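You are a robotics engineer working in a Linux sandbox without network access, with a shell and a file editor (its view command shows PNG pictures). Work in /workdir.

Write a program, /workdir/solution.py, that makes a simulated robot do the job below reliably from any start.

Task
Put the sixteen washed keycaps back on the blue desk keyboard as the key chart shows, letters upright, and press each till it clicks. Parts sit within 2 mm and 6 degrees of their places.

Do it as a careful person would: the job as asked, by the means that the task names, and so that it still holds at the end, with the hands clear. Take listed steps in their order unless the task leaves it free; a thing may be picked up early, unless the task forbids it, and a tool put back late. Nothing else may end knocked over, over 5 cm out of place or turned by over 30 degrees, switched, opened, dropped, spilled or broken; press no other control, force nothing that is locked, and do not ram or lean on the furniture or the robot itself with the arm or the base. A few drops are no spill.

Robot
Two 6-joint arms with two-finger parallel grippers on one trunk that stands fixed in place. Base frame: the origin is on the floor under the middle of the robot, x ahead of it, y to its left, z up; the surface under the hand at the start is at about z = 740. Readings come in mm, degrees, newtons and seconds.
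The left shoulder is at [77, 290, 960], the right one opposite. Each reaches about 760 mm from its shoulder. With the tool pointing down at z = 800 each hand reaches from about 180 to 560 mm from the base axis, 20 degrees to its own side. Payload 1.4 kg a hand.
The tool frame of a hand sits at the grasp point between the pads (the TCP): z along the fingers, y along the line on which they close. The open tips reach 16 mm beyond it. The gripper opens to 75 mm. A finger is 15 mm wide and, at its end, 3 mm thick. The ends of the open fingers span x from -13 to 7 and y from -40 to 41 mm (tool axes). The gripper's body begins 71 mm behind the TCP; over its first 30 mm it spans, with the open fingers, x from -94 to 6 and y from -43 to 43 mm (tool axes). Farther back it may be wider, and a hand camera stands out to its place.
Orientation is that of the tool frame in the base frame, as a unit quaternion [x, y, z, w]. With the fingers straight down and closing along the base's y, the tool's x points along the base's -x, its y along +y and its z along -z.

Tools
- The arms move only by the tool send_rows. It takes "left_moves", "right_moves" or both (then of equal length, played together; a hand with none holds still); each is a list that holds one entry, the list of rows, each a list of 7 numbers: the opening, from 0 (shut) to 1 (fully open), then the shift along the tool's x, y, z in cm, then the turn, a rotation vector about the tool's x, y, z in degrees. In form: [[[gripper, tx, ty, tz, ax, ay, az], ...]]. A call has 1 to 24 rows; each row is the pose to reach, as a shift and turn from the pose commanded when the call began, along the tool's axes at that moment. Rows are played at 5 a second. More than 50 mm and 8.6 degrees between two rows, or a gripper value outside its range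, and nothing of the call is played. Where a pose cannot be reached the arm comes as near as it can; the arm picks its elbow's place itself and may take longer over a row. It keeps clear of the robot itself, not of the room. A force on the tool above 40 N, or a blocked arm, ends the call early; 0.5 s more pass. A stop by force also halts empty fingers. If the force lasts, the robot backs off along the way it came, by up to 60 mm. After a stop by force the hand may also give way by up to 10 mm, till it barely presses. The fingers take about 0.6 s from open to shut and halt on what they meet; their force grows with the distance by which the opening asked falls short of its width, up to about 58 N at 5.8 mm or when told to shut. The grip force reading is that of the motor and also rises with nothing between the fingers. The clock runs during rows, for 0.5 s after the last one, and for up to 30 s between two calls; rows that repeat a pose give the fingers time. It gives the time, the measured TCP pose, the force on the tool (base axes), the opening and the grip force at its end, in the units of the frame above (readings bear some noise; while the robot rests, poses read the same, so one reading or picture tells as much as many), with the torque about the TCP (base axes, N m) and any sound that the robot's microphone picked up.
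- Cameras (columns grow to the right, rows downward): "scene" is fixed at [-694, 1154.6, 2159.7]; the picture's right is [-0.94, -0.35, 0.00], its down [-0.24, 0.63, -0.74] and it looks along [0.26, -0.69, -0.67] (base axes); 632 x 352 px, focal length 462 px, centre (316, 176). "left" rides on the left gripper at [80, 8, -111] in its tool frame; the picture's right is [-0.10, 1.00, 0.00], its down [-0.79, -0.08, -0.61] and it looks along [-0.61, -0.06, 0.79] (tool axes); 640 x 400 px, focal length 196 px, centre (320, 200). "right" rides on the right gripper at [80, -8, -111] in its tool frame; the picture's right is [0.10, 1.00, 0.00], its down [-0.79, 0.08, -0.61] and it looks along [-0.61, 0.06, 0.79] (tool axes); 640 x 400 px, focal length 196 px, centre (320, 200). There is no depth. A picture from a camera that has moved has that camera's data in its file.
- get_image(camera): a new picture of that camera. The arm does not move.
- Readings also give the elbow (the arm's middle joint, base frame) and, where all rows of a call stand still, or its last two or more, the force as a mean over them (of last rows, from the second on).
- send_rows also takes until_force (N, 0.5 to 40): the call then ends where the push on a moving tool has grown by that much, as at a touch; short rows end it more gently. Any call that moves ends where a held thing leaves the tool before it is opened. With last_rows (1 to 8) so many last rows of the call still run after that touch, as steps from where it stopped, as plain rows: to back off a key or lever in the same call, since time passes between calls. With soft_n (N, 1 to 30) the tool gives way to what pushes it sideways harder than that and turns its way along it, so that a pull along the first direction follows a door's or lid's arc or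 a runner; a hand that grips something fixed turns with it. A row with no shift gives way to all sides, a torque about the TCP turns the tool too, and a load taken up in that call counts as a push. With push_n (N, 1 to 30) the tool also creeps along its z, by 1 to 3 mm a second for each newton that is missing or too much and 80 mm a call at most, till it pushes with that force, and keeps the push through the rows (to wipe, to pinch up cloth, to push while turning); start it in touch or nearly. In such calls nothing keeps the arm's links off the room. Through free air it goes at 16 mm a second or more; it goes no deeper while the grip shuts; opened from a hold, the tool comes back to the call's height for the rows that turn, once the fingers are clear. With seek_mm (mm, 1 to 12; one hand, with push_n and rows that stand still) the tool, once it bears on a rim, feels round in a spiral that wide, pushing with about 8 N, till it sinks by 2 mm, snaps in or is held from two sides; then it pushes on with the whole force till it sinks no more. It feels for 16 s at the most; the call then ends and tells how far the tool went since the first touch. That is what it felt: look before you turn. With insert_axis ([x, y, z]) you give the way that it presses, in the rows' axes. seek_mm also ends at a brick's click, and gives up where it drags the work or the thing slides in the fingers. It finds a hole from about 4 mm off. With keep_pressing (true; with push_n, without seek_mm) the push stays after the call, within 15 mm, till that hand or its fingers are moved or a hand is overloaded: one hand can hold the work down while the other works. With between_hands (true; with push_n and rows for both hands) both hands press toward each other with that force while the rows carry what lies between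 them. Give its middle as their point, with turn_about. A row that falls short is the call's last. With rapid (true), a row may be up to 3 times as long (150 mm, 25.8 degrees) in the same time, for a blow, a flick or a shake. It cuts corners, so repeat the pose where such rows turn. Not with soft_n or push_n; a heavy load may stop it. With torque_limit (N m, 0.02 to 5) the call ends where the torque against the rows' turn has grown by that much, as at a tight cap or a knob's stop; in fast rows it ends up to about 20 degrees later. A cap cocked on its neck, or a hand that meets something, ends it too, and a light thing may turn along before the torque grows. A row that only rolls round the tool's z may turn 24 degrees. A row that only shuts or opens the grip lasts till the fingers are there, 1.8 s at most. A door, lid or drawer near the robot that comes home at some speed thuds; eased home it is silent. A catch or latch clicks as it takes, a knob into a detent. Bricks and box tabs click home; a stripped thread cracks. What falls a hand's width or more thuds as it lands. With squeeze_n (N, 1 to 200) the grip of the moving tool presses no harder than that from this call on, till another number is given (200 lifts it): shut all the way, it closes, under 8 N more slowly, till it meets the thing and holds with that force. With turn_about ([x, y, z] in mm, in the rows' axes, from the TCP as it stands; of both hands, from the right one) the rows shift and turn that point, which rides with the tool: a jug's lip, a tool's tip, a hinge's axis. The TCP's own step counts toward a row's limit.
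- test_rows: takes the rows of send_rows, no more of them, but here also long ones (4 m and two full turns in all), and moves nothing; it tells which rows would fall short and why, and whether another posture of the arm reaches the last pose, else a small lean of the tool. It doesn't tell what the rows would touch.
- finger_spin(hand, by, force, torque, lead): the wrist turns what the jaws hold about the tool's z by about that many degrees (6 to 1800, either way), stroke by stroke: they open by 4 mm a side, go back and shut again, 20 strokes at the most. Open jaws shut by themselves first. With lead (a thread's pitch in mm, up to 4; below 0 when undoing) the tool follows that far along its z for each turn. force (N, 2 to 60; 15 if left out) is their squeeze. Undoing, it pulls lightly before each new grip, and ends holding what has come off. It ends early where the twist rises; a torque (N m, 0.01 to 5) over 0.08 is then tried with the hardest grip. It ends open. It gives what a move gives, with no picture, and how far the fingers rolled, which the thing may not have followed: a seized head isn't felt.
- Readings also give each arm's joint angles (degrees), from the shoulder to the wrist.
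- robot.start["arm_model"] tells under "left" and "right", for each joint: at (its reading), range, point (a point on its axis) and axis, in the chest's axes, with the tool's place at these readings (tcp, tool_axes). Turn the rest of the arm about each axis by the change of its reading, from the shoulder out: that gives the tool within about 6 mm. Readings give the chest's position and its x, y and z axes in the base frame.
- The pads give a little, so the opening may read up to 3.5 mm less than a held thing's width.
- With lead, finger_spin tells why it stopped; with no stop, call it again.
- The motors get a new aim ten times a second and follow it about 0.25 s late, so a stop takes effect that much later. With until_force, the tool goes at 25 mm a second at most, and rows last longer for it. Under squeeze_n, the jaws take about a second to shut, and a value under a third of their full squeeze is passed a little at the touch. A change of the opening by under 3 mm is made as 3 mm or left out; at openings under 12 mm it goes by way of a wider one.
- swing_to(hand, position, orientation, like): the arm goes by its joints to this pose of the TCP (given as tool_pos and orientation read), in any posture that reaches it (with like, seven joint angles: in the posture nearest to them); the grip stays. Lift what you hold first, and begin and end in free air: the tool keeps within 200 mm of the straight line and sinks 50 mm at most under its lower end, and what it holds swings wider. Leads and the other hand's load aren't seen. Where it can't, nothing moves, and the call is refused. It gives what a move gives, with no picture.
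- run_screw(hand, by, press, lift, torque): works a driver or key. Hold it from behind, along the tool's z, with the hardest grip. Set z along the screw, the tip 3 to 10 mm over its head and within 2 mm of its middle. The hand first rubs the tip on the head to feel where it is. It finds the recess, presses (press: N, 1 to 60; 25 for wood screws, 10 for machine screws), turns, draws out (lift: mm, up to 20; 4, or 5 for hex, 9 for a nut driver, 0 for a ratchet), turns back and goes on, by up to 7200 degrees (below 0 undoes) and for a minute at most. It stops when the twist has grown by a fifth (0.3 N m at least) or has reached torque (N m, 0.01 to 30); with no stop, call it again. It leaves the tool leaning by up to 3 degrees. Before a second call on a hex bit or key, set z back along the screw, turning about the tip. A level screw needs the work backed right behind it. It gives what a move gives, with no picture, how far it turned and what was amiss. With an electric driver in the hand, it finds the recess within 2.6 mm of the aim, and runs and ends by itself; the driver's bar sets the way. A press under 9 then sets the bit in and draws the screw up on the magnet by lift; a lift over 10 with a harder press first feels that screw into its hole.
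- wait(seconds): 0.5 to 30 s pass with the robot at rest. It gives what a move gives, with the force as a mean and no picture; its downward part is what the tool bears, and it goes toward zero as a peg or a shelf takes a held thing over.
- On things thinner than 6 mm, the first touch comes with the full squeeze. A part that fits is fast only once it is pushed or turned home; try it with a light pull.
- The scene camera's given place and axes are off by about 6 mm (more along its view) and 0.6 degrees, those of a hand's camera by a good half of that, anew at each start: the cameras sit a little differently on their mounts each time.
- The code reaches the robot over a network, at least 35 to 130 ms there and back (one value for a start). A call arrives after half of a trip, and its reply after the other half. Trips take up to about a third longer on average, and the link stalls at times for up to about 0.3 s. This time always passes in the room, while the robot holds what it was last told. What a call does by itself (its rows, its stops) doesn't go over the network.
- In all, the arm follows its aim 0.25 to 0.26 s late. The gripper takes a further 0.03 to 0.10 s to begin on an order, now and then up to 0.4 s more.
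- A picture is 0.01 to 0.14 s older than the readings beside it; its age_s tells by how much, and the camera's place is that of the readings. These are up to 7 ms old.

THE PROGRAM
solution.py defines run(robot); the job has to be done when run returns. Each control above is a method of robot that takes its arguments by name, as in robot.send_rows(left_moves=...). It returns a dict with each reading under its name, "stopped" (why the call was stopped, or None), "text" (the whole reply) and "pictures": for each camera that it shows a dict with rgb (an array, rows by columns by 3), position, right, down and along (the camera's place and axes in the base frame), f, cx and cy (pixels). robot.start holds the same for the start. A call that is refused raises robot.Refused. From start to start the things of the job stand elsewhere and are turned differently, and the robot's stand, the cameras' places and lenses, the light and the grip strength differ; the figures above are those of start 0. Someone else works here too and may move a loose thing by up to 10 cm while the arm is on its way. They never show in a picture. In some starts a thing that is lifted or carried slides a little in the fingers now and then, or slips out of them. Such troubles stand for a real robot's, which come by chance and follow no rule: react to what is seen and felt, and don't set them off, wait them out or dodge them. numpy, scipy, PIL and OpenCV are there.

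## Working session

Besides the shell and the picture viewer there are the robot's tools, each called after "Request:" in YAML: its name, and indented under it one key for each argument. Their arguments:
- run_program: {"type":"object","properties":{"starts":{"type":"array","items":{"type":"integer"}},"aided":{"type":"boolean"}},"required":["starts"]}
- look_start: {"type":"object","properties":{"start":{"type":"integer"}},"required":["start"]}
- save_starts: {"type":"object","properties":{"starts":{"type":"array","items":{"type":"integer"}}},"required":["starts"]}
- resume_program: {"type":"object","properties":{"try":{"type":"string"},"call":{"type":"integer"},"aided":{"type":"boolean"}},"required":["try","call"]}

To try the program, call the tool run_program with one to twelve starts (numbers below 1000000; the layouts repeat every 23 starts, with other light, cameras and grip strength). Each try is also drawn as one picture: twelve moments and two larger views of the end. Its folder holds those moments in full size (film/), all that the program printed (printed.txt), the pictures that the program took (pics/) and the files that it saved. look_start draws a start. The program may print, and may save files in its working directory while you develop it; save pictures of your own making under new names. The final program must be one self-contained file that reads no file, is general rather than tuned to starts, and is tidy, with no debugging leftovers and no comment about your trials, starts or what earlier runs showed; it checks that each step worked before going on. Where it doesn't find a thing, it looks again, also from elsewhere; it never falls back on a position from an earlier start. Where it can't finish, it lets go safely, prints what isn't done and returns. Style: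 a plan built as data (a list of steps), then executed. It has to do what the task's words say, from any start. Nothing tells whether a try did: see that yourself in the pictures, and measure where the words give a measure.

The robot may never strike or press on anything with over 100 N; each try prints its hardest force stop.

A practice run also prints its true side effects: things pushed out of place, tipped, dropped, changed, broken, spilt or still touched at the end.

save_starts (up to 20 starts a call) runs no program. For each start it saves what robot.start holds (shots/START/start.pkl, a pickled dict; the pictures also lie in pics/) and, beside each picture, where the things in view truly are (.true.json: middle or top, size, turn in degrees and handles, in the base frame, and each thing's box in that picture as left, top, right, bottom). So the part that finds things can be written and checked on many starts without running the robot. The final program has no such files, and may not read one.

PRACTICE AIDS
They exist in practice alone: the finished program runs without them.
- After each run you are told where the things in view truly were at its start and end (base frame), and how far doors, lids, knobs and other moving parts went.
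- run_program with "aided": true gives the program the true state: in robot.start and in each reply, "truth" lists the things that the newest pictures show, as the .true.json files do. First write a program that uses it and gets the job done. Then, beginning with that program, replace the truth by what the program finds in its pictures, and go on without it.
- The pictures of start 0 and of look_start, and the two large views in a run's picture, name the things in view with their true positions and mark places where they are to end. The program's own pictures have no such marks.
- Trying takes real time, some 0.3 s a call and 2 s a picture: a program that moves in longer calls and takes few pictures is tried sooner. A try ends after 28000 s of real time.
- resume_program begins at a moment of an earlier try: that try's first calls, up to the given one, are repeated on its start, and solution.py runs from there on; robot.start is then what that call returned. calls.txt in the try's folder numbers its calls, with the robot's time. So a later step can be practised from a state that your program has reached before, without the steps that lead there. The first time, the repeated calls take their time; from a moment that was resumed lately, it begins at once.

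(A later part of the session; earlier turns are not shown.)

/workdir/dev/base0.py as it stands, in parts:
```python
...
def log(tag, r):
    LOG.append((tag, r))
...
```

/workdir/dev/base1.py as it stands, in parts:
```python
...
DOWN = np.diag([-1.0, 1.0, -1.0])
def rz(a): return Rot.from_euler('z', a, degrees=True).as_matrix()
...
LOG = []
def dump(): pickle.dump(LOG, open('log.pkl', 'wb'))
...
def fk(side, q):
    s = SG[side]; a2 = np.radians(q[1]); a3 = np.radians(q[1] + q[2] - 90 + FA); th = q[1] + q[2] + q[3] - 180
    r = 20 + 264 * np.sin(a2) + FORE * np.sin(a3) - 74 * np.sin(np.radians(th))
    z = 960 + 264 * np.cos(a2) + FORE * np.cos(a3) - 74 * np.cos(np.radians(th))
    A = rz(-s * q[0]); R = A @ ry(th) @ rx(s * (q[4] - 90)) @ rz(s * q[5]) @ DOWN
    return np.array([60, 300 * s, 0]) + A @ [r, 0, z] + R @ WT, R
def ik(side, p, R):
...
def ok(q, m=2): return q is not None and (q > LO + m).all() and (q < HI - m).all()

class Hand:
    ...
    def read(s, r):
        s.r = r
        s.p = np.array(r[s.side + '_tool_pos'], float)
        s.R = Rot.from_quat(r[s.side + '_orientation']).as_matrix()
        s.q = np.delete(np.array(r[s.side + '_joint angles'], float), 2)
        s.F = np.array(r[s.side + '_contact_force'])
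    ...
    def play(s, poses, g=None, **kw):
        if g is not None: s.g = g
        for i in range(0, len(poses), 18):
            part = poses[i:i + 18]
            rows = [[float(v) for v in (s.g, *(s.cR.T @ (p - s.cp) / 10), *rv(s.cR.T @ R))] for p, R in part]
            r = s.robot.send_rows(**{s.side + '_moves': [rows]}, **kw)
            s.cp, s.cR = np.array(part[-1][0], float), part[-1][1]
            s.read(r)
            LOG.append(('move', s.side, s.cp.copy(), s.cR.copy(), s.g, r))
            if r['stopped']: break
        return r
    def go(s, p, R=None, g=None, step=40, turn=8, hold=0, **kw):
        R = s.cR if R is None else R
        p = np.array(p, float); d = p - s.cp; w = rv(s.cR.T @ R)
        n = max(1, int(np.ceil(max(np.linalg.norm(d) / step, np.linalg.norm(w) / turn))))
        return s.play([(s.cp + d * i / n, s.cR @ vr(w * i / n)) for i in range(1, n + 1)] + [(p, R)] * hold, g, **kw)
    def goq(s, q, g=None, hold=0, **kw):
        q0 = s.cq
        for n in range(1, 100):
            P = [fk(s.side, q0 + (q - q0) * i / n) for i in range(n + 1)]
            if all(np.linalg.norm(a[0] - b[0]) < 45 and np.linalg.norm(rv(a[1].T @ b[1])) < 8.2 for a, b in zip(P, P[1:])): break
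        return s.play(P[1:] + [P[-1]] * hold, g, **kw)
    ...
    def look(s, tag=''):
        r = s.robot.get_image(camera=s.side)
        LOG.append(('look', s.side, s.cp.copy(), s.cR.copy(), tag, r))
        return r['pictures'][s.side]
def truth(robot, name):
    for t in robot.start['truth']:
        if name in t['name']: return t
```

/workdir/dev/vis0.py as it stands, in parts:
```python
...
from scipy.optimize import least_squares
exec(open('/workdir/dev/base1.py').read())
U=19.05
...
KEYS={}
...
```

View /workdir/v/a.png

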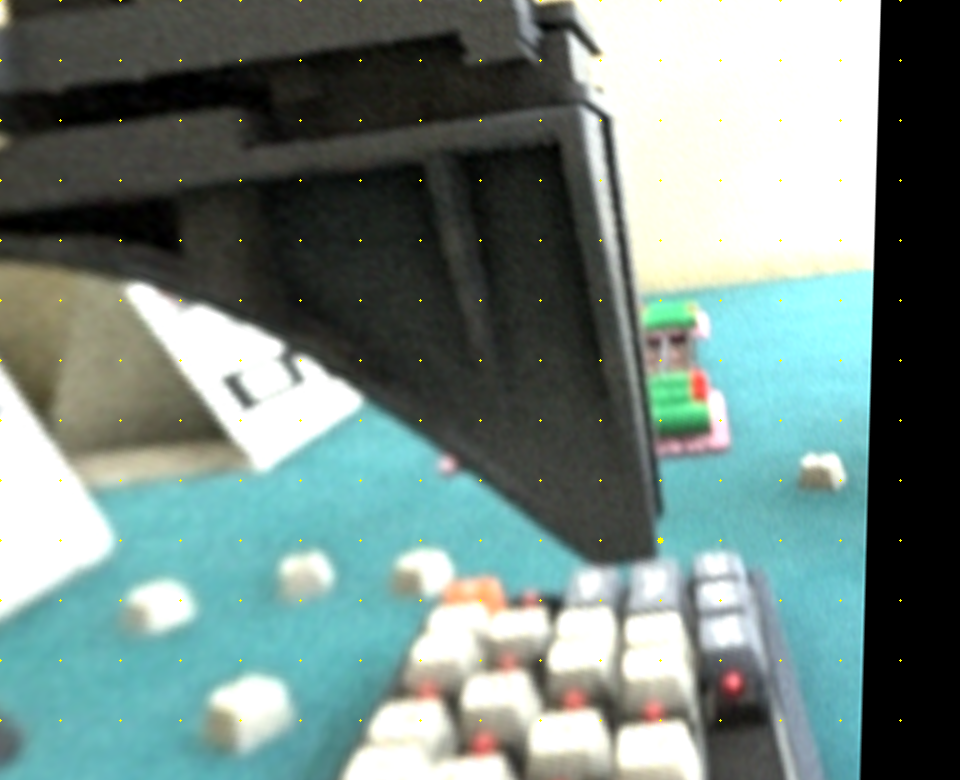

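```bash
cd /workdir; cat dev/base1.py > solution.py; cat >> solution.py <<'E'
def run(robot):
    L = Hand(robot, 'left'); R = Hand(robot, 'right')
    R.goq(ik('right', [300, -400, 950], DOWN))
    rng = np.random.default_rng(1)
    out = []
    A = np.array([0.35, 1.0, -0.8, 0.8, 0.6, 0.5])
    for p0 in ([430, 60, 830], [330, 200, 800]):
      q0 = ik('left', p0, DOWN); L.goq(q0, hold=2)
      pats = {
        'plain': [0] * 3,
        'long': [0] * 12,
        'alt2': [2 * (-1) ** i * (1 - i / 12) for i in range(12)] + [0],
        'alt4': [4 * (-1) ** i * (1 - i / 12) for i in range(12)] + [0],
        'slow2': [2 * (-1) ** (i // 2) * (1 - i / 16) for i in range(16)] + [0],
        'slow1.3': [1.3 * (-1) ** (i // 2) * (1 - i / 16) for i in range(16)] + [0],
      }
      for name, pat in pats.items():
        E = []; D = []
        for k in range(10):
            q = ik('left', p0 + rng.uniform(-6, 6, 3), DOWN)
            L.play([fk('left', q + A * a) for a in pat])
            E.append(L.p - L.cp); D.append(L.q - q)
        print(name, np.mean(E, 0), np.std(E, 0), np.std(D, 0))
    dump()
E
```

```text
(no output)
```

Request:
run_program:
  starts: [7]

```text
start 7: the program crashed; ended at 79 s after 33 calls; force stops 0; side effects: none; picture: runs/008_start7/film.png
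truly, at the start (base frame, mm): blue desk keyboard middle [416.0, 27.0, 753.0], turned -91.0 degrees; three keycap middle [273.0, -252.0, 745.0], turned -71.0 degrees; seven keycap middle [507.0, 49.0, 745.0], turned -119.0 degrees; back keycap middle [392.0, -319.0, 745.0], turned -92.0 degrees; tab keycap middle [264.0, -182.0, 745.0], turned 124.0 degrees; letter w keycap middle [581.0, -112.0, 745.0], turned -38.0 degrees; letter r keycap middle [544.0, 252.0, 745.0], turned 160.0 degrees; letter y keycap middle [495.0, 240.0, 745.0], turned 114.0 degrees; letter p keycap middle [308.0, -158.0, 745.0], turned -175.0 degrees; letter d keycap middle [595.0, 236.0, 745.0], turned -61.0 degrees; letter g keycap middle [268.0, 67.0, 745.0], turned -105.0 degrees; letter k keycap middle [460.0, -152.0, 745.0], turned 137.0 degrees; enter keycap middle [417.0, 294.0, 745.0], turned 106.0 degrees; letter c keycap middle [519.0, 141.0, 745.0], turned 124.0 degrees; letter b keycap middle [415.0, -183.0, 745.0], turned -3.0 degrees; letter m keycap middle [329.0, 316.0, 745.0], turned -64.0 degrees
truly, at the end (base frame, mm): blue desk keyboard middle [374.0, 62.0, 753.0], turned -92.0 degrees; three keycap middle [273.0, -252.0, 745.0], turned -71.0 degrees; seven keycap middle [507.0, 49.0, 745.0], turned -119.0 degrees; back keycap middle [392.0, -319.0, 745.0], turned -92.0 degrees; tab keycap middle [264.0, -182.0, 745.0], turned 124.0 degrees; letter w keycap middle [581.0, -112.0, 745.0], turned -38.0 degrees; letter r keycap middle [544.0, 252.0, 745.0], turned 160.0 degrees; letter y keycap middle [495.0, 240.0, 745.0], turned 114.0 degrees; letter p keycap middle [308.0, -158.0, 745.0], turned -175.0 degrees; letter d keycap middle [595.0, 236.0, 745.0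], turned -61.0 degrees; letter g keycap middle [268.0, 67.0, 745.0], turned -105.0 degrees; letter k keycap middle [460.0, -152.0, 745.0], turned 137.0 degrees; enter keycap middle [417.0, 294.0, 745.0], turned 106.0 degrees; letter c keycap middle [519.0, 141.0, 745.0], turned 124.0 degrees; letter b keycap middle [415.0, -183.0, 745.0], turned -3.0 degrees; letter m keycap middle [329.0, 316.0, 745.0], turned -64.0 degrees
plain [-0.12 -1.13  0.09] [3.58 2.04 4.49] [0.23 0.74 0.48 0.5  0.03 0.23]
long [-0.77 -0.01 -0.6 ] [2.78 1.96 5.29] [0.18 0.85 0.51 0.57 0.05 0.26]
alt2 [-0.52  0.5  -1.99] [0.43 0.29 1.09] [0.04 0.13 0.06 0.11 0.07 0.12]
Traceback (most recent call last):
  File "solution.py", line 100, in run
    L.play([fk('left', q + A * a) for a in pat])
    ~~~~~~^^^^^^^^^^^^^^^^^^^^^^^^^^^^^^^^^^^^^^
  File "solution.py", line 53, in play
    r = s.robot.send_rows(**{s.side + '_moves': [rows]}, **kw)
Refused: row 2 steps farther than a row can; nothing moved
```

```bash
cd /workdir; cat dev/base1.py > solution.py; cat >> solution.py <<'E'
def run(robot):
    L = Hand(robot, 'left'); R = Hand(robot, 'right')
    R.goq(ik('right', [300, -400, 950], DOWN))
    rng = np.random.default_rng(1)
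    A = np.array([0.35, 1.0, -0.8, 0.8, 0.6, 0.5]); B = np.array([0.35, 1.0, 0.8, -0.8, 0.6, 0.5])
    def alt(a, b, n): return [(a + (b - a) * i / (n - 1)) * (-1) ** i for i in range(n)] + [0]
    for p0 in ([430, 60, 850], [330, 200, 830]):
      q0 = ik('left', p0, DOWN); L.goq(q0, hold=2)
      pats = {
        'A2-0 12': (A, alt(2, 0.15, 12)), 'A1.5-.5 12': (A, alt(1.5, .5, 12)), 'A1.2-.6 12': (A, alt(1.2, .6, 12)), 'A1.5-.5 6': (A, alt(1.5, .5, 6)),
        'A1.6-.3 16': (A, alt(1.6, .3, 16)),'B1.5-.5 12': (B, alt(1.5, .5, 12)),
      }
      for name, (W, pat) in pats.items():
        E = []; D = []
        for k in range(9):
            q = ik('left', p0 + rng.uniform(-6, 6, 3), DOWN)
            L.play([fk('left', q + W * a) for a in pat])
            E.append(L.p - L.cp); D.append(L.q - q)
        print(name, np.mean(E, 0), np.std(E, 0), np.std(D, 0))
E
echo
```

```text
(no output)
```

Request:
run_program:
  starts: [3]

```text
start 3: the program ran to its end; ended at 344 s after 111 calls; force stops 0; side effects: none; picture: runs/009_start3/film.png
truly, at the start (base frame, mm): blue desk keyboard middle [417.0, 1.0, 753.0], turned -90.0 degrees; three keycap middle [217.0, -55.0, 745.0], turned -117.0 degrees; seven keycap middle [585.0, 22.0, 745.0], turned 131.0 degrees; back keycap middle [582.0, -154.0, 745.0], turned 110.0 degrees; tab keycap middle [217.0, 17.0, 745.0], turned 179.0 degrees; letter w keycap middle [336.0, -309.0, 745.0], turned 26.0 degrees; letter r keycap middle [301.0, 18.0, 745.0], turned 87.0 degrees; letter y keycap middle [234.0, 60.0, 745.0], turned -81.0 degrees; letter p keycap middle [407.0, -339.0, 745.0], turned -21.0 degrees; letter d keycap middle [295.0, 77.0, 745.0], turned 153.0 degrees; letter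 g keycap middle [448.0, -239.0, 745.0], turned 78.0 degrees; letter k keycap middle [579.0, -90.0, 745.0], turned -53.0 degrees; enter keycap middle [309.0, -140.0, 745.0], turned 173.0 degrees; letter c keycap middle [234.0, 233.0, 745.0], turned -130.0 degrees; letter b keycap middle [516.0, 158.0, 745.0], turned 131.0 degrees; letter m keycap middle [637.0, 200.0, 745.0], turned -65.0 degrees
truly, at the end (base frame, mm): blue desk keyboard middle [417.0, 1.0, 753.0], turned -90.0 degrees; three keycap middle [217.0, -55.0, 745.0], turned -117.0 degrees; seven keycap middle [585.0, 22.0, 745.0], turned 131.0 degrees; back keycap middle [582.0, -154.0, 745.0], turned 110.0 degrees; tab keycap middle [217.0, 17.0, 745.0], turned 179.0 degrees; letter w keycap middle [336.0, -309.0, 745.0], turned 26.0 degrees; letter r keycap middle [301.0, 18.0, 745.0], turned 87.0 degrees; letter y keycap middle [234.0, 60.0, 745.0], turned -81.0 degrees; letter p keycap middle [407.0, -339.0, 745.0], turned -21.0 degrees; letter d keycap middle [295.0, 77.0, 745.0], turned 153.0 degrees; letter g keycap middle [448.0, -239.0, 745.0], turned 78.0 degrees; letter k keycap middle [579.0, -90.0, 745.0], turned -53.0 degrees; enter keycap middle [309.0, -140.0, 745.0], turned 173.0 degrees; letter c keycap middle [234.0, 233.0, 745.0], turned -130.0 degrees; letter b keycap middle [516.0, 158.0, 745.0], turned 131.0 degrees; letter m keycap middle [637.0, 200.0, 745.0], turned -65.0 degrees
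A2-0 12 [-0.3   0.7  -0.83] [0.43 0.42 1.39] [0.06 0.15 0.23 0.19 0.05 0.11]
A1.5-.5 12 [-0.27  0.63 -1.3 ] [0.81 1.19 1.42] [0.08 0.19 0.33 0.19 0.06 0.17]
A1.2-.6 12 [-0.94  0.91 -2.8 ] [0.81 0.67 1.63] [0.07 0.22 0.27 0.28 0.07 0.13]
A1.5-.5 6 [-0.13  1.01 -3.33] [0.94 1.   2.76] [0.12 0.44 0.45 0.24 0.07 0.1 ]
A1.6-.3 16 [-0.21  0.42 -1.89] [1.21 0.83 2.04] [0.1  0.14 0.4  0.22 0.07 0.15]
B1.5-.5 12 [ 0.16  0.51 -1.14] [0.91 0.82 1.94] [0.07 0.16 0.47 0.35 0.05 0.14]
A2-0 12 [-0.36 -0.03 -0.85] [0.65 0.48 0.67] [0.07 0.13 0.09 0.13 0.08 0.1 ]
A1.5-.5 12 [-0.23  0.12 -1.04] [0.84 0.62 0.58] [0.1  0.09 0.12 0.13 0.07 0.13]
A1.2-.6 12 [-0.72  0.16 -0.44] [0.53 0.4  0.78] [0.08 0.13 0.08 0.15 0.09 0.14]
A1.5-.5 6 [ 0.01 -0.17 -0.91] [0.88 0.4  0.88] [0.07 0.25 0.21 0.09 0.11 0.14]
A1.6-.3 16 [-0.09 -0.35 -0.33] [0.58 0.46 0.52] [0.06 0.14 0.17 0.12 0.07 0.09]
B1.5-.5 12 [ 0.07  0.22 -0.78] [0.98 0.63 1.28] [0.15 0.18 0.2  0.11 0.09 0.17]
```

```bash
cd /workdir; cat > dev/exp1.py <<'E'
OFF = np.array([-0.68, 0.6, -0.27, 0.99, 0.02, 1.62]); CAM = np.array([86.6, 7.9, -111.9])
A = np.array([0.35, 1.0, -0.8, 0.8, 0.6, 0.5])
OUT = open('out.txt', 'w')
def P(*a): print(*a, file=OUT, flush=True)
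def extra(r): return [l for l in r['text'].split('\n') if not l.startswith(('left', 'right', 'chest', 'head', 'time'))]
def tp(h): return fk(h.side, h.q + OFF)
TIP = np.array([2, 0, 16.])
def settle(h, p, R, n=3, tol=0.7, amp=1.6, tag=''):
    """p: true place of the finger end's middle"""
    if not hasattr(h, 'bias'): h.bias = np.zeros(3)
    for i in range(n):
        q = ik(h.side, p - R @ TIP + h.bias, R) - OFF
        if np.abs(q - h.cq).max() > 3: h.goq(q)
        h.play([fk(h.side, q + A * (amp - (amp - .2) * k / 11) * (-1) ** k) for k in range(12)] + [fk(h.side, q)])
        a, b = tp(h); e = p - a - b @ TIP
        P(tag, 'settle err', e, 'F', h.F, extra(h.r))
        if np.abs(e).max() < tol: break
        h.bias += e * 0.7
def tr(r, name):
    for t in r['truth']:
        if name in t['name']: return t
def status(h, name, tag):
    h.look(tag); t = tr(LOG[-1][5], name); a, b = tp(h)
    P(tag, 'tip', a + b @ TIP, 'cmd', fk(h.side, h.cq + OFF)[0] + b @ TIP, 'F', h.F, 'open', h.r[h.side + '_opening'], h.r[h.side + '_grip_force'], t and (t['centre'], t['yaw'], t['tilt'], t['foot_top_z']), extra(h.r), h.r['stopped'])
    return t
E
python3 - <<'E'
s=open('/workdir/dev/vis0.py').read().replace("exec(open('/workdir/dev/base1.py').read())",open('/workdir/dev/base1.py').read())
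open('/workdir/dev/head.py','w').write(s+open('/workdir/dev/exp1.py').read())
E
cat dev/head.py > solution.py; cat >> solution.py <<'E'
def run(robot):
    L = Hand(robot, 'left'); R = Hand(robot, 'right')
    R.goq(ik('right', [300, -400, 950], DOWN))
    for name, key, hh, sq in (('letter g', 'G', 5, 20), ('letter c', 'C', 3, 200), ('letter m', 'M', 6.5, 20)):
        t = truth(robot, name); kb = truth(robot, 'keyboard')
        rel = min([t['yaw'] + 90 * k - 360 * m for k in range(4) for m in (0, 1)], key=lambda a: abs(a) + abs(a - t['yaw'] + kb['yaw']) % 360)
        best = None
        for k in range(4):
            Rp = rz(t['yaw'] + 90 * k) @ DOWN; Rs = rz(kb['yaw'] + 90 * k) @ DOWN
            qa = ik('left', t['centre'], Rp); qb = ik('left', [410, 40, 790], Rs)
            if ok(qa, 4) and ok(qb, 4): best = k; break
        P(name, 'k', best)
        if best is None: continue
        L.goq(ik('left', np.array(t['centre']) + [0, 0, 80], Rp), g=0.4)
        t = status(L, name, 'above') or t
        Rp = rz(t['yaw'] + 90 * k) @ DOWN
        p = np.array([*t['centre'][:2], 740 + hh])
        settle(L, p + [0, 0, 16], Rp, 2); status(L, name, 'pre')
        settle(L, p, Rp, 4); status(L, name, 'down')
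        L.go(L.cp, g=0, hold=7, squeeze_n=sq); status(L, name, 'grip')
        L.go(L.cp + [0, 0, 60]); status(L, name, 'lift')
        kb = tr(LOG[-1][5], 'keyboard') or kb
        s = np.array([*kb['centre'][:2], 0]) + rz(kb['yaw']) @ [*KEYS[key][:2], 766 + hh]
        L.goq(ik('left', s + [0, 0, 50], Rs)); L.look(); kb = tr(LOG[-1][5], 'keyboard') or kb
        Rs = rz(kb['yaw'] + 90 * k) @ DOWN
        s = np.array([*kb['centre'][:2], 0]) + rz(kb['yaw']) @ [*KEYS[key][:2], 766 + hh]
        P('slot', s)
        settle(L, s + [0, 0, 8], Rs, 3); t = status(L, name, 'hover')
        s[:2] += s[:2] - t['centre'][:2]
        for dz in (4, 0, -3, -6, -9, -12, -16, -20, -25, -30, -40):
            settle(L, s + [0, 0, dz], Rs, 1, tol=99, amp=1.3); status(L, name, 'dz %d' % dz)
            if L.r['stopped'] or 'click' in L.r['text']: break
        L.go(L.cp, g=0.27, hold=3); status(L, name, 'open')
        L.go(L.cp + [0, 0, 80]); status(L, name, 'up')
    dump()
E
```

```text
(no output)
```

Request:
run_program:
  starts: [7]
  aided: true

```text
start 7: the program crashed; ended at 37 s after 22 calls; force stops 0; side effects: none; picture: runs/010_start7/film.png
truly, at the start (base frame, mm): blue desk keyboard middle [416.0, 27.0, 753.0], turned -91.0 degrees; three keycap middle [273.0, -252.0, 745.0], turned -71.0 degrees; seven keycap middle [507.0, 49.0, 745.0], turned -119.0 degrees; back keycap middle [392.0, -319.0, 745.0], turned -92.0 degrees; tab keycap middle [264.0, -182.0, 745.0], turned 124.0 degrees; letter w keycap middle [581.0, -112.0, 745.0], turned -38.0 degrees; letter r keycap middle [544.0, 252.0, 745.0], turned 160.0 degrees; letter y keycap middle [495.0, 240.0, 745.0], turned 114.0 degrees; letter p keycap middle [308.0, -158.0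, 745.0], turned -175.0 degrees; letter d keycap middle [595.0, 236.0, 745.0], turned -61.0 degrees; letter g keycap middle [268.0, 67.0, 745.0], turned -105.0 degrees; letter k keycap middle [460.0, -152.0, 745.0], turned 137.0 degrees; enter keycap middle [417.0, 294.0, 745.0], turned 106.0 degrees; letter c keycap middle [519.0, 141.0, 745.0], turned 124.0 degrees; letter b keycap middle [415.0, -183.0, 745.0], turned -3.0 degrees; letter m keycap middle [329.0, 316.0, 745.0], turned -64.0 degrees
truly, at the end (base frame, mm): blue desk keyboard middle [416.0, 27.0, 753.0], turned -91.0 degrees; three keycap middle [273.0, -252.0, 745.0], turned -71.0 degrees; seven keycap middle [507.0, 49.0, 745.0], turned -119.0 degrees; back keycap middle [392.0, -319.0, 745.0], turned -92.0 degrees; tab keycap middle [264.0, -182.0, 745.0], turned 124.0 degrees; letter w keycap middle [581.0, -112.0, 745.0], turned -38.0 degrees; letter p keycap middle [308.0, -158.0, 745.0], turned -175.0 degrees; letter g keycap middle [201.0, 90.0, 745.0], turned -104.0 degrees; letter k keycap middle [460.0, -152.0, 745.0], turned 137.0 degrees; enter keycap middle [417.0, 294.0, 745.0], turned 106.0 degrees; letter c keycap middle [519.0, 141.0, 745.0], turned 124.0 degrees; letter b keycap middle [415.0, -183.0, 745.0], turned -3.0 degrees; space bar middle [572.0, -2.0, 745.0], turned 107.0 degrees; key chart middle [776.0, 128.0, 873.0], turned -86.0 degrees; green lithium cell middle [408.0, 410.0, 754.0], turned 0.0 degrees; pink cell rest middle [408.0, 460.0, 744.0], turned -90.0 degrees
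Traceback (most recent call last):
  File "solution.py", line 196, in run
    settle(L, s + [0, 0, dz], Rs, 1, tol=99, amp=1.3); status(L, name, 'dz %d' % dz)
    ~~~~~~^^^^^^^^^^^^^^^^^^^^^^^^^^^^^^^^^^^^^^^^^^^
  File "solution.py", line 152, in settle
    q = ik(h.side, p - R @ TIP + h.bias, R) - OFF
        ~~~~~~~~~~~~~~~~~~~~~~~~~~~~~~~~~~~~^~~~~
TypeError: unsupported operand type(s) for -: 'NoneType' and 'float'
```

```bash
cd /workdir; cat $(ls -d runs/*/ | tail -1)/out.txt | grep -v "settle.*\[\]"
```

```text
letter g k 0
above tip [268.66  73.88 812.68] cmd [267.55  74.95 807.41] F [1.3 0.4 1.3] open 30.1 0.0 ([268.0, 67.0, 745.0], -105.0, 0, [740.0, 751.0]) [] None
pre tip [267.62  67.37 760.55] cmd [267.96  67.01 761.  ] F [0.  0.  0.7] open 30.1 0.0 ([268.0, 67.0, 745.0], -105.0, 0, [740.0, 751.0]) [] None
down tip [268.46  67.29 744.6 ] cmd [268.87  66.51 745.75] F [-0.5 -0.2 -0.3] open 30.1 0.1 ([268.0, 67.0, 745.0], -105.0, 0, [740.0, 751.0]) [] None
grip tip [268.39  67.86 744.72] cmd [268.87  66.55 745.75] F [ 0.2 -0.6  0. ] open 15.7 16.4 ([269.0, 67.0, 746.0], -105.0, 0, [740.0, 751.0]) [] None
lift tip [267.05  71.67 798.46] cmd [269.05  66.29 805.92] F [-1.9  1.3 -1.6] open 0.0 36.0 ([201.0, 90.0, 745.0], -104.0, 180, [740.0, 751.0]) ['stopped in row 2 (left hand): the held thing left the tool; the commanded pose is now the measured one'] stopped in row 2 (left hand): the held thing left the tool; the commanded pose is now the measured one
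slot [416.42  50.81 771.  ]
hover tip [417.7   51.72 777.2 ] cmd [419.19  45.56 786.66] F [ 3.9 -3.1 -0.9] open 0.0 36.4 ([201.0, 90.0, 745.0], -104.0, 180, [740.0, 751.0]) [] None
```

```bash
cd /workdir; cat > dev/strip.py <<'E'
import sys,pickle,cv2,numpy as np,glob
def strip(run,sel=None,box=(270,130,370,220),S=3,cols=4,out='/workdir/v/a.png',gain=1.3):
    LG=pickle.load(open(run+'/log.pkl','rb')); ims=[]
    looks=[e for e in LG if e[0]=='look']
    for i,e in enumerate(looks):
        if sel is not None and i not in sel: continue
        im=e[5]['pictures'][e[1]]['rgb'][box[1]:box[3],box[0]:box[2],::-1][::-1,::-1]
        im=cv2.resize(np.clip(im*gain,0,255).astype(np.uint8),None,fx=S,fy=S,interpolation=cv2.INTER_CUBIC)
        cv2.putText(im,f'{i} {e[4]}',(3,14),0,0.5,(0,255,255),1); ims.append(im)
    while len(ims)%cols: ims.append(ims[0]*0)
    cv2.imwrite(out,np.vstack([np.hstack(ims[i:i+cols]) for i in range(0,len(ims),cols)]))
if __name__=='__main__':
    strip(sorted(glob.glob('/workdir/runs/*'))[-1] if sys.argv[1]=='-' else sys.argv[1], eval(sys.argv[2]) if len(sys.argv)>2 else None)
E
python3 - <<'E'
import cv2,glob,numpy as np
f=sorted(glob.glob('runs/010_start7/pics/*_left.png'))[1:]
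ims=[cv2.resize(cv2.imread(x)[130:220,270:370][::-1,::-1],None,fx=4,fy=4,interpolation=cv2.INTER_CUBIC) for x in f[1:4]]
cv2.imwrite('v/a.png',np.hstack(ims))
E
cat runs/010_start7/calls.txt | tr '\n' ';'
```

```text
1 2.7 s send_rows;2 5.9 s send_rows;3 5.9 s get_image;4 6.9 s send_rows;5 10.1 s send_rows;6 10.2 s get_image;7 11.0 s send_rows;8 14.2 s send_rows;9 17.4 s send_rows;10 20.6 s send_rows;11 20.6 s get_image;12 23.8 s send_rows;13 23.9 s get_image;14 25.1 s send_rows;15 25.2 s get_image;16 26.6 s send_rows;17 26.6 s get_image;18 27.4 s send_rows;19 30.6 s send_rows;20 33.8 s send_rows;21 37.0 s send_rows;22 37.0 s get_image;
```

View /workdir/v/a.png

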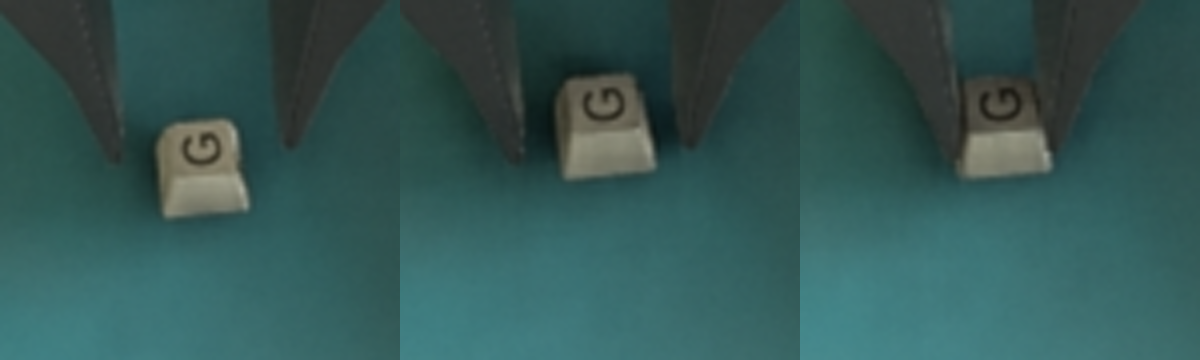

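```bash
cd /workdir; python3 - <<'E'
s=open('dev/base1.py').read()
s=s.replace("            s.read(r)\n            LOG","            s.read(r)\n            if 'now the measured one' in r['text']: s.cp, s.cR = s.p.copy(), s.R.copy()\n            LOG")
open('dev/base1.py','w').write(s)
s=open('/workdir/dev/vis0.py').read().replace("exec(open('/workdir/dev/base1.py').read())",open('/workdir/dev/base1.py').read())
open('/workdir/dev/head.py','w').write(s+open('/workdir/dev/exp1.py').read())
E
cat dev/head.py > solution.py; cat >> solution.py <<'E'
def run(robot):
    L = Hand(robot, 'left'); R = Hand(robot, 'right')
    R.goq(ik('right', [300, -400, 950], DOWN))
    names = ['letter m', 'letter g', 'letter y', 'letter r', 'letter c']
    last = {n: truth(robot, n) for n in names}
    for hh, sq in ((2, 6), (5, 6), (5, 3), (7, 5), (2, 20), (5, 12), (0, 50), (5, 20), (5, 50)):
      while names:
        name = names[0]; t = last[name]
        L.goq(ik('left', np.array(t['centre']) + [0, 0, 80], DOWN), g=0.4)
        t = status(L, name, 'above') or t; last[name] = t
        if t['tilt'] < 5 and t['centre'][0] > 240: break
        names.pop(0)
      if not names: break
      Rp = rz((t['yaw'] + 45) % 90 - 45) @ DOWN
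      P('=====', name, hh, sq)
      p = np.array([*t['centre'][:2], 740 + hh])
      settle(L, p + [0, 0, 16], Rp, 1)
      settle(L, p, Rp, 4)
      L.go(L.cp, g=0, hold=9, squeeze_n=sq); status(L, name, 'grip')
      L.go(L.cp + [0, 0, 15], step=3); status(L, name, 'lift15')
      if not L.r['stopped']: L.go(L.cp, hold=15); status(L, name, 'hold')
      if not L.r['stopped']: L.go(L.cp + [0, 0, 50]); status(L, name, 'lift')
      if not L.r['stopped']: settle(L, p + [0, 0, 20], Rp, 2); status(L, name, 'dither')
      if not L.r['stopped']: settle(L, p + [0, 0, 1], Rp, 1)
      L.go(L.cp, g=0.4, hold=3); last[name] = status(L, name, 'open') or t
      L.go(L.cp + [0, 0, 50])
    dump()
E
```

```text
(no output)
```

Request:
run_program:
  starts: [7]
  aided: true

```text
start 7: the program ran to its end; ended at 310 s after 208 calls; force stops 0; side effects: none; picture: runs/011_start7/film.png
truly, at the start (base frame, mm): blue desk keyboard middle [416.0, 27.0, 753.0], turned -91.0 degrees; three keycap middle [273.0, -252.0, 745.0], turned -71.0 degrees; seven keycap middle [507.0, 49.0, 745.0], turned -119.0 degrees; back keycap middle [392.0, -319.0, 745.0], turned -92.0 degrees; tab keycap middle [264.0, -182.0, 745.0], turned 124.0 degrees; letter w keycap middle [581.0, -112.0, 745.0], turned -38.0 degrees; letter r keycap middle [544.0, 252.0, 745.0], turned 160.0 degrees; letter y keycap middle [495.0, 240.0, 745.0], turned 114.0 degrees; letter p keycap middle [308.0, -158.0, 745.0], turned -175.0 degrees; letter d keycap middle [595.0, 236.0, 745.0], turned -61.0 degrees; letter g keycap middle [268.0, 67.0, 745.0], turned -105.0 degrees; letter k keycap middle [460.0, -152.0, 745.0], turned 137.0 degrees; enter keycap middle [417.0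, 294.0, 745.0], turned 106.0 degrees; letter c keycap middle [519.0, 141.0, 745.0], turned 124.0 degrees; letter b keycap middle [415.0, -183.0, 745.0], turned -3.0 degrees; letter m keycap middle [329.0, 316.0, 745.0], turned -64.0 degrees
truly, at the end (base frame, mm): blue desk keyboard middle [416.0, 27.0, 753.0], turned -91.0 degrees; three keycap middle [273.0, -252.0, 745.0], turned -71.0 degrees; seven keycap middle [507.0, 49.0, 745.0], turned -119.0 degrees; back keycap middle [392.0, -319.0, 745.0], turned -92.0 degrees; tab keycap middle [264.0, -182.0, 745.0], turned 124.0 degrees; letter r keycap middle [544.0, 252.0, 745.0], turned 160.0 degrees; letter y keycap middle [495.0, 240.0, 745.0], turned 114.0 degrees; letter p keycap middle [308.0, -158.0, 745.0], turned -175.0 degrees; letter d keycap middle [595.0, 236.0, 745.0], turned -61.0 degrees; letter g keycap middle [268.0, 67.0, 745.0], turned -105.0 degrees; letter k keycap middle [460.0, -152.0, 745.0], turned 137.0 degrees; enter keycap middle [417.0, 294.0, 745.0], turned 106.0 degrees; letter c keycap middle [519.0, 141.0, 745.0], turned 124.0 degrees; letter b keycap middle [415.0, -183.0, 745.0], turned -3.0 degrees; letter m keycap middle [347.0, 280.0, 745.0], turned -66.0 degrees; space bar middle [572.0, -2.0, 745.0], turned 107.0 degrees
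```

```bash
cd /workdir; cat $(ls -d runs/*/ | tail -1)/out.txt | grep -v "settle.*\[\]" | grep -v ^above | sed 's/cmd.*F \[[^]]*\]//' | cut -c1-170
```

```text
===== letter m 2 6
grip tip [328.26 316.56 742.06]  open 16.1 4.9 ([331.0, 312.0, 746.0], -65.0, 0, [740.0, 751.0]) [] None
lift15 tip [326.43 315.87 752.61]  open 15.7 4.1 ([330.0, 312.0, 754.0], -65.0, 8, [747.0, 761.0]) [] None
hold tip [326.87 315.92 752.53]  open 15.7 3.7 ([330.0, 312.0, 754.0], -65.0, 8, [748.0, 761.0]) [] None
lift tip [327.24 316.91 802.15]  open 15.7 3.9 ([330.0, 312.0, 803.0], -65.0, 8, [796.0, 810.0]) [] None
dither tip [329.13 315.55 762.29]  open 15.7 3.8 ([332.0, 311.0, 764.0], -65.0, 7, [758.0, 771.0]) [] None
open tip [329.34 315.74 744.26]  open 29.7 0.1 ([331.0, 312.0, 745.0], -64.0, 0, [740.0, 751.0]) [] None
===== letter m 5 6
grip tip [330.53 312.11 745.15]  open 14.7 5.1 ([333.0, 308.0, 746.0], -64.0, 0, [740.0, 751.0]) [] None
lift15 tip [328.68 312.39 754.63]  open 14.7 5.1 ([332.0, 308.0, 754.0], -64.0, 1, [749.0, 760.0]) [] None
hold tip [328.7  311.92 754.63]  open 14.7 4.5 ([332.0, 308.0, 755.0], -64.0, 1, [749.0, 760.0]) [] None
lift tip [328.7  311.92 804.61]  open 14.7 4.8 ([332.0, 308.0, 804.0], -64.0, 1, [798.0, 810.0]) [] None
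dither tip [330.45 312.8  765.02]  open 14.7 4.8 ([333.0, 308.0, 765.0], -64.0, 2, [760.0, 771.0]) [] None
open tip [331.31 311.95 745.93]  open 29.7 0.1 ([333.0, 308.0, 745.0], -64.0, 0, [740.0, 751.0]) [] None
===== letter m 5 3
grip tip [332.04 308.32 745.65]  open 14.3 4.2 ([335.0, 305.0, 746.0], -64.0, 0, [740.0, 751.0]) [] None
lift15 tip [330.16 308.7  756.06]  open 14.3 4.2 ([333.0, 304.0, 755.0], -64.0, 0, [750.0, 761.0]) [] None
hold tip [330.16 308.7  756.06]  open 14.3 4.5 ([333.0, 305.0, 755.0], -64.0, 0, [750.0, 761.0]) [] None
lift tip [331.35 308.81 805.08]  open 14.3 4.5 ([334.0, 305.0, 804.0], -64.0, 0, [799.0, 810.0]) [] None
dither tip [333.19 307.86 764.87]  open 14.3 4.5 ([335.0, 304.0, 764.0], -64.0, 0, [759.0, 770.0]) [] None
open tip [333.15 307.78 746.07]  open 30.4 0.1 ([336.0, 304.0, 745.0], -64.0, 0, [740.0, 751.0]) [] None
===== letter m 7 5
grip tip [336.45 304.24 749.03]  open 0.0 0.5 ([338.0, 300.0, 745.0], -64.0, 0, [740.0, 751.0]) [] None
lift15 tip [333.19 303.51 757.26]  open 0.0 1.5 ([338.0, 300.0, 745.0], -64.0, 0, [740.0, 751.0]) [] None
hold tip [334.3  303.6  757.93]  open 0.0 0.8 ([338.0, 300.0, 745.0], -64.0, 0, [740.0, 751.0]) [] None
lift tip [334.69 303.63 808.49]  open 0.0 1.2 ([338.0, 300.0, 745.0], -64.0, 0, [740.0, 751.0]) [] None
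dither tip [336.88 303.64 767.13]  open 0.0 0.5 ([338.0, 300.0, 745.0], -64.0, 0, [740.0, 751.0]) [] None
open tip [336.99 304.36 748.58]  open 30.1 0.2 ([338.0, 300.0, 745.0], -64.0, 0, [740.0, 751.0]) [] None
===== letter m 2 20
grip tip [338.39 299.9  742.14]  open 15.4 15.9 ([340.0, 296.0, 746.0], -64.0, 1, [740.0, 751.0]) [] None
lift15 tip [336.   298.95 751.99]  open 15.4 16.2 ([338.0, 295.0, 754.0], -64.0, 4, [748.0, 760.0]) [] None
hold tip [336.76 299.   752.21]  open 15.4 16.5 ([338.0, 295.0, 754.0], -64.0, 4, [748.0, 760.0]) [] None
lift tip [336.01 298.4  802.02]  open 15.4 16.7 ([338.0, 295.0, 804.0], -64.0, 4, [798.0, 810.0]) [] None
dither tip [338.46 299.59 762.1 ]  open 15.4 16.7 ([339.0, 295.0, 765.0], -64.0, 4, [759.0, 771.0]) [] None
open tip [339.27 300.2  744.25]  open 30.4 0.2 ([341.0, 296.0, 745.0], -64.0, 0, [740.0, 751.0]) [] None
===== letter m 5 12
grip tip [340.32 296.4  744.6 ]  open 14.3 14.7 ([342.0, 293.0, 746.0], -64.0, 1, [740.0, 751.0]) [] None
lift15 tip [337.46 295.7  754.73]  open 14.3 14.0 ([340.0, 292.0, 755.0], -64.0, 2, [749.0, 761.0]) [] None
hold tip [337.9  295.72 754.66]  open 14.3 14.1 ([341.0, 292.0, 755.0], -64.0, 2, [749.0, 761.0]) [] None
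lift tip [339.31 295.3  804.23]  open 14.3 14.4 ([341.0, 292.0, 803.0], -64.0, 2, [798.0, 809.0]) [] None
dither tip [340.87 296.03 764.42]  open 14.3 14.9 ([343.0, 292.0, 765.0], -64.0, 2, [759.0, 771.0]) [] None
open tip [340.94 295.94 745.88]  open 30.4 0.1 ([343.0, 292.0, 745.0], -65.0, 0, [740.0, 751.0]) [] None
===== letter m 0 50
grip tip [342.65 291.98 742.15]  open 15.4 47.4 ([344.0, 289.0, 746.0], -65.0, 5, [740.0, 753.0]) [] None
lift15 tip [340.55 292.89 750.69]  open 15.4 47.0 ([343.0, 289.0, 754.0], -65.0, 5, [748.0, 760.0]) [] None
hold tip [340.99 292.42 750.61]  open 15.4 47.1 ([343.0, 289.0, 754.0], -65.0, 5, [748.0, 761.0]) [] None
lift tip [341.64 292.44 800.71]  open 15.4 47.1 ([343.0, 289.0, 804.0], -65.0, 5, [797.0, 810.0]) [] None
dither tip [343.08 292.42 759.17]  open 15.4 46.6 ([344.0, 288.0, 763.0], -65.0, 5, [757.0, 769.0]) [] None
open tip [342.81 291.77 742.31]  open 30.4 0.0 ([344.0, 288.0, 745.0], -65.0, 0, [740.0, 751.0]) [] None
===== letter m 5 20
grip tip [344.75 287.67 745.3 ]  open 14.0 16.4 ([346.0, 284.0, 746.0], -64.0, 0, [740.0, 751.0]) [] None
lift15 tip [342.11 288.1  754.87]  open 14.0 16.9 ([343.0, 284.0, 754.0], -64.0, 1, [749.0, 760.0]) [] None
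hold tip [342.87 288.12 755.1 ]  open 14.0 16.5 ([344.0, 284.0, 755.0], -64.0, 1, [749.0, 760.0]) [] None
lift tip [342.95 287.63 806.15]  open 14.0 16.4 ([344.0, 284.0, 805.0], -64.0, 1, [800.0, 811.0]) [] None
dither tip [344.61 288.66 765.03]  open 14.0 16.2 ([346.0, 284.0, 765.0], -65.0, 0, [760.0, 771.0]) [] None
open tip [344.12 287.98 746.47]  open 30.1 0.0 ([345.0, 284.0, 745.0], -65.0, 0, [740.0, 751.0]) [] None
===== letter m 5 50
grip tip [345.32 284.11 745.22]  open 14.0 43.4 ([347.0, 281.0, 746.0], -65.0, 1, [740.0, 752.0]) [] None
lift15 tip [342.79 284.08 754.4 ]  open 14.0 44.0 ([345.0, 281.0, 755.0], -65.0, 1, [749.0, 760.0]) [] None
hold tip [342.79 284.08 754.4 ]  open 14.0 43.5 ([345.0, 281.0, 755.0], -65.0, 1, [749.0, 760.0]) [] None
lift tip [344.17 283.6  803.81]  open 14.0 43.9 ([346.0, 281.0, 804.0], -65.0, 1, [798.0, 809.0]) [] None
dither tip [345.52 284.01 764.85]  open 14.0 43.2 ([347.0, 280.0, 766.0], -66.0, 1, [760.0, 771.0]) [] None
open tip [345.35 283.44 746.46]  open 29.7 0.1 ([347.0, 280.0, 745.0], -66.0, 0, [740.0, 751.0]) [] None
```

```bash
cd /workdir; grep -A7 -E "=====.* (7 5|0 50)" runs/011_start7/out.txt | cut -c1-150; python3 - <<'E'
import sys; sys.path.insert(0,'/workdir/dev')
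from strip import strip
strip('/workdir/runs/011_start7',[1,2,8,9,15,16,22,23,43,44,57,58],box=(280,140,360,205),S=4)
E
```

```text
===== letter m 7 5
 settle err [ 0.29  0.3  -0.45] F [-1.8 -0.2 -0.5] []
 settle err [ 0.14  0.68 -0.64] F [-2.3  0.2 -0.8] []
grip tip [336.45 304.24 749.03] cmd [336.61 303.83 748.26] F [-0.2 -0.1  0.9] open 0.0 0.5 ([338.0, 300.0, 745.0], -64.0, 0, [740.0, 751.0]) [] None
lift15 tip [333.19 303.51 757.26] cmd [336.52 303.83 763.33] F [-0.7  0.2 -3. ] open 0.0 1.5 ([338.0, 300.0, 745.0], -64.0, 0, [740.0, 751.0]) [] None
hold tip [334.3  303.6  757.93] cmd [336.58 303.83 763.32] F [ 0.2 -0.4 -1.8] open 0.0 0.8 ([338.0, 300.0, 745.0], -64.0, 0, [740.0, 751.0]) [] None
lift tip [334.69 303.63 808.49] cmd [336.89 303.85 813.46] F [ 0.3  1.  -2.8] open 0.0 1.2 ([338.0, 300.0, 745.0], -64.0, 0, [740.0, 751.0]) [] None
 settle err [ 0.89  0.11 -0.84] F [-2.9 -0.1 -0.4] []
--
===== letter m 0 50
 settle err [0.69 0.67 0.75] F [-1.3 -0.2 -0.6] []
 settle err [ 0.34 -0.16  0.08] F [-1.6  0.5  0.6] []
grip tip [342.65 291.98 742.15] cmd [343.68 292.03 740.95] F [1.6 0.1 1.8] open 15.4 47.4 ([344.0, 289.0, 746.0], -65.0, 5, [740.0, 753.0]) [] None
lift15 tip [340.55 292.89 750.69] cmd [343.72 292.03 756.01] F [-2.   0.5 -2.1] open 15.4 47.0 ([343.0, 289.0, 754.0], -65.0, 5, [748.0, 760.0]) [] No
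hold tip [340.99 292.42 750.61] cmd [343.74 292.03 756.  ] F [-0.2  0.  -3. ] open 15.4 47.1 ([343.0, 289.0, 754.0], -65.0, 5, [748.0, 761.0]) [] None
lift tip [341.64 292.44 800.71] cmd [344.04 292.04 806.15] F [-0.5 -0.3 -2.7] open 15.4 47.1 ([343.0, 289.0, 804.0], -65.0, 5, [797.0, 810.0]) [] None
 settle err [-0.57  0.28 -1.68] F [-0.9 -0.8 -0.1] []
```

View /workdir/v/a.png

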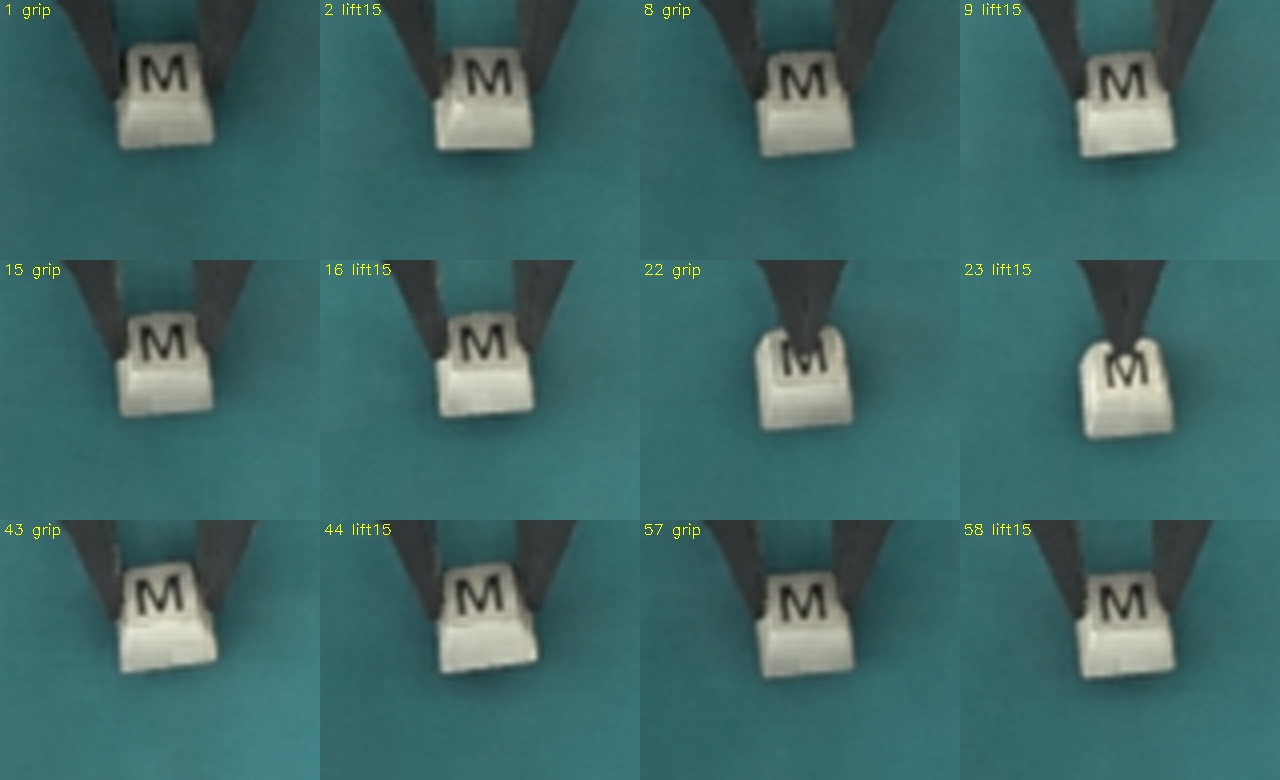

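```bash
cd /workdir; cat dev/head.py > solution.py; cat >> solution.py <<'E'
def run(robot):
    L = Hand(robot, 'left'); R = Hand(robot, 'right')
    R.goq(ik('right', [300, -400, 950], DOWN))
    kb = truth(robot, 'keyboard')
    for name, key, hh, sq in (('letter g', 'G', 6, 8), ('letter c', 'C', 5, 8), ('letter m', 'M', 3, 8)):
        t = truth(robot, name)
        best = None
        for k in range(4):
            Rp = rz(t['yaw'] + 90 * k) @ DOWN; Rs = rz(kb['yaw'] + 90 * k) @ DOWN
            qa = ik('left', t['centre'], Rp); qb = ik('left', [410, 40, 790], Rs)
            if ok(qa, 4) and ok(qb, 4): best = k; break
        P('=====', name, 'k', best)
        if best is None: continue
        L.goq(ik('left', np.array(t['centre']) + [0, 0, 80], Rp), g=0.4)
        t = status(L, name, 'above') or t
        Rp = rz(t['yaw'] + 90 * k) @ DOWN
        p = np.array([*t['centre'][:2], 740 + hh]) + ([-2, 3.7, 0] if key == 'M' else 0)
        settle(L, p + [0, 0, 16], Rp, 1)
        settle(L, p, Rp, 4)
        L.go(L.cp, g=0, hold=9, squeeze_n=sq); status(L, name, 'grip')
        L.go(L.cp + [0, 0, 60]); status(L, name, 'lift')
        if L.r['left_opening'] < 5: continue
        kb = tr(LOG[-1][5], 'keyboard') or kb
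        s = np.array([*kb['centre'][:2], 0]) + rz(kb['yaw']) @ [*KEYS[key][:2], 766 + 6]
        L.goq(ik('left', s + [0, 0, 50], Rs)); L.look(); kb = tr(LOG[-1][5], 'keyboard') or kb
        Rs = rz(kb['yaw'] + 90 * k) @ DOWN
        s = np.array([*kb['centre'][:2], 0]) + rz(kb['yaw']) @ [*KEYS[key][:2], 766 + 6]
        P('slot', s)
        settle(L, s + [0, 0, 8], Rs, 3); t = status(L, name, 'hover')
        if L.r['left_opening'] < 5: continue
        s[:2] += s[:2] - t['centre'][:2]
        settle(L, s + [0, 0, 4], Rs, 3)
        b = L.bias.copy()
        for dz in (0, -3, -6, -9, -12, -16, -20, -25, -30, -40):
            L.bias = b.copy()
            settle(L, s + [0, 0, dz], Rs, 1, tol=99, amp=1.3); status(L, name, 'dz %d' % dz)
            if L.r['stopped'] or 'click' in L.r['text']: break
        L.go(L.cp, g=0.27, hold=3); status(L, name, 'open')
        L.go(L.cp + [0, 0, 80]); status(L, name, 'up')
    dump()
E
```

```text
(no output)
```

Request:
run_program:
  starts: [7]
  aided: true

```text
start 7: the program ran to its end; ended at 95 s after 55 calls; force stops 0; side effects: none; picture: runs/012_start7/film.png
truly, at the start (base frame, mm): blue desk keyboard middle [416.0, 27.0, 753.0], turned -91.0 degrees; three keycap middle [273.0, -252.0, 745.0], turned -71.0 degrees; seven keycap middle [507.0, 49.0, 745.0], turned -119.0 degrees; back keycap middle [392.0, -319.0, 745.0], turned -92.0 degrees; tab keycap middle [264.0, -182.0, 745.0], turned 124.0 degrees; letter w keycap middle [581.0, -112.0, 745.0], turned -38.0 degrees; letter r keycap middle [544.0, 252.0, 745.0], turned 160.0 degrees; letter y keycap middle [495.0, 240.0, 745.0], turned 114.0 degrees; letter p keycap middle [308.0, -158.0, 745.0], turned -175.0 degrees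; letter d keycap middle [595.0, 236.0, 745.0], turned -61.0 degrees; letter g keycap middle [268.0, 67.0, 745.0], turned -105.0 degrees; letter k keycap middle [460.0, -152.0, 745.0], turned 137.0 degrees; enter keycap middle [417.0, 294.0, 745.0], turned 106.0 degrees; letter c keycap middle [519.0, 141.0, 745.0], turned 124.0 degrees; letter b keycap middle [415.0, -183.0, 745.0], turned -3.0 degrees; letter m keycap middle [329.0, 316.0, 745.0], turned -64.0 degrees
truly, at the end (base frame, mm): blue desk keyboard middle [416.0, 28.0, 753.0], turned -91.0 degrees; three keycap middle [273.0, -252.0, 745.0], turned -71.0 degrees; seven keycap middle [507.0, 49.0, 745.0], turned -119.0 degrees; back keycap middle [392.0, -319.0, 745.0], turned -92.0 degrees; tab keycap middle [264.0, -182.0, 745.0], turned 124.0 degrees; letter w keycap middle [581.0, -112.0, 745.0], turned -38.0 degrees; letter p keycap middle [308.0, -158.0, 745.0], turned -175.0 degrees; letter g keycap middle [269.0, 69.0, 745.0], turned -106.0 degrees; letter k keycap middle [460.0, -152.0, 745.0], turned 137.0 degrees; enter keycap middle [417.0, 294.0, 745.0], turned 106.0 degrees; letter b keycap middle [415.0, -183.0, 745.0], turned -3.0 degrees; letter m keycap middle [396.0, 4.0, 761.0], turned -91.0 degrees; space bar middle [572.0, -2.0, 745.0], turned 107.0 degrees; key chart middle [776.0, 128.0, 873.0], turned -86.0 degrees; green lithium cell middle [408.0, 410.0, 754.0], turned 0.0 degrees
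```

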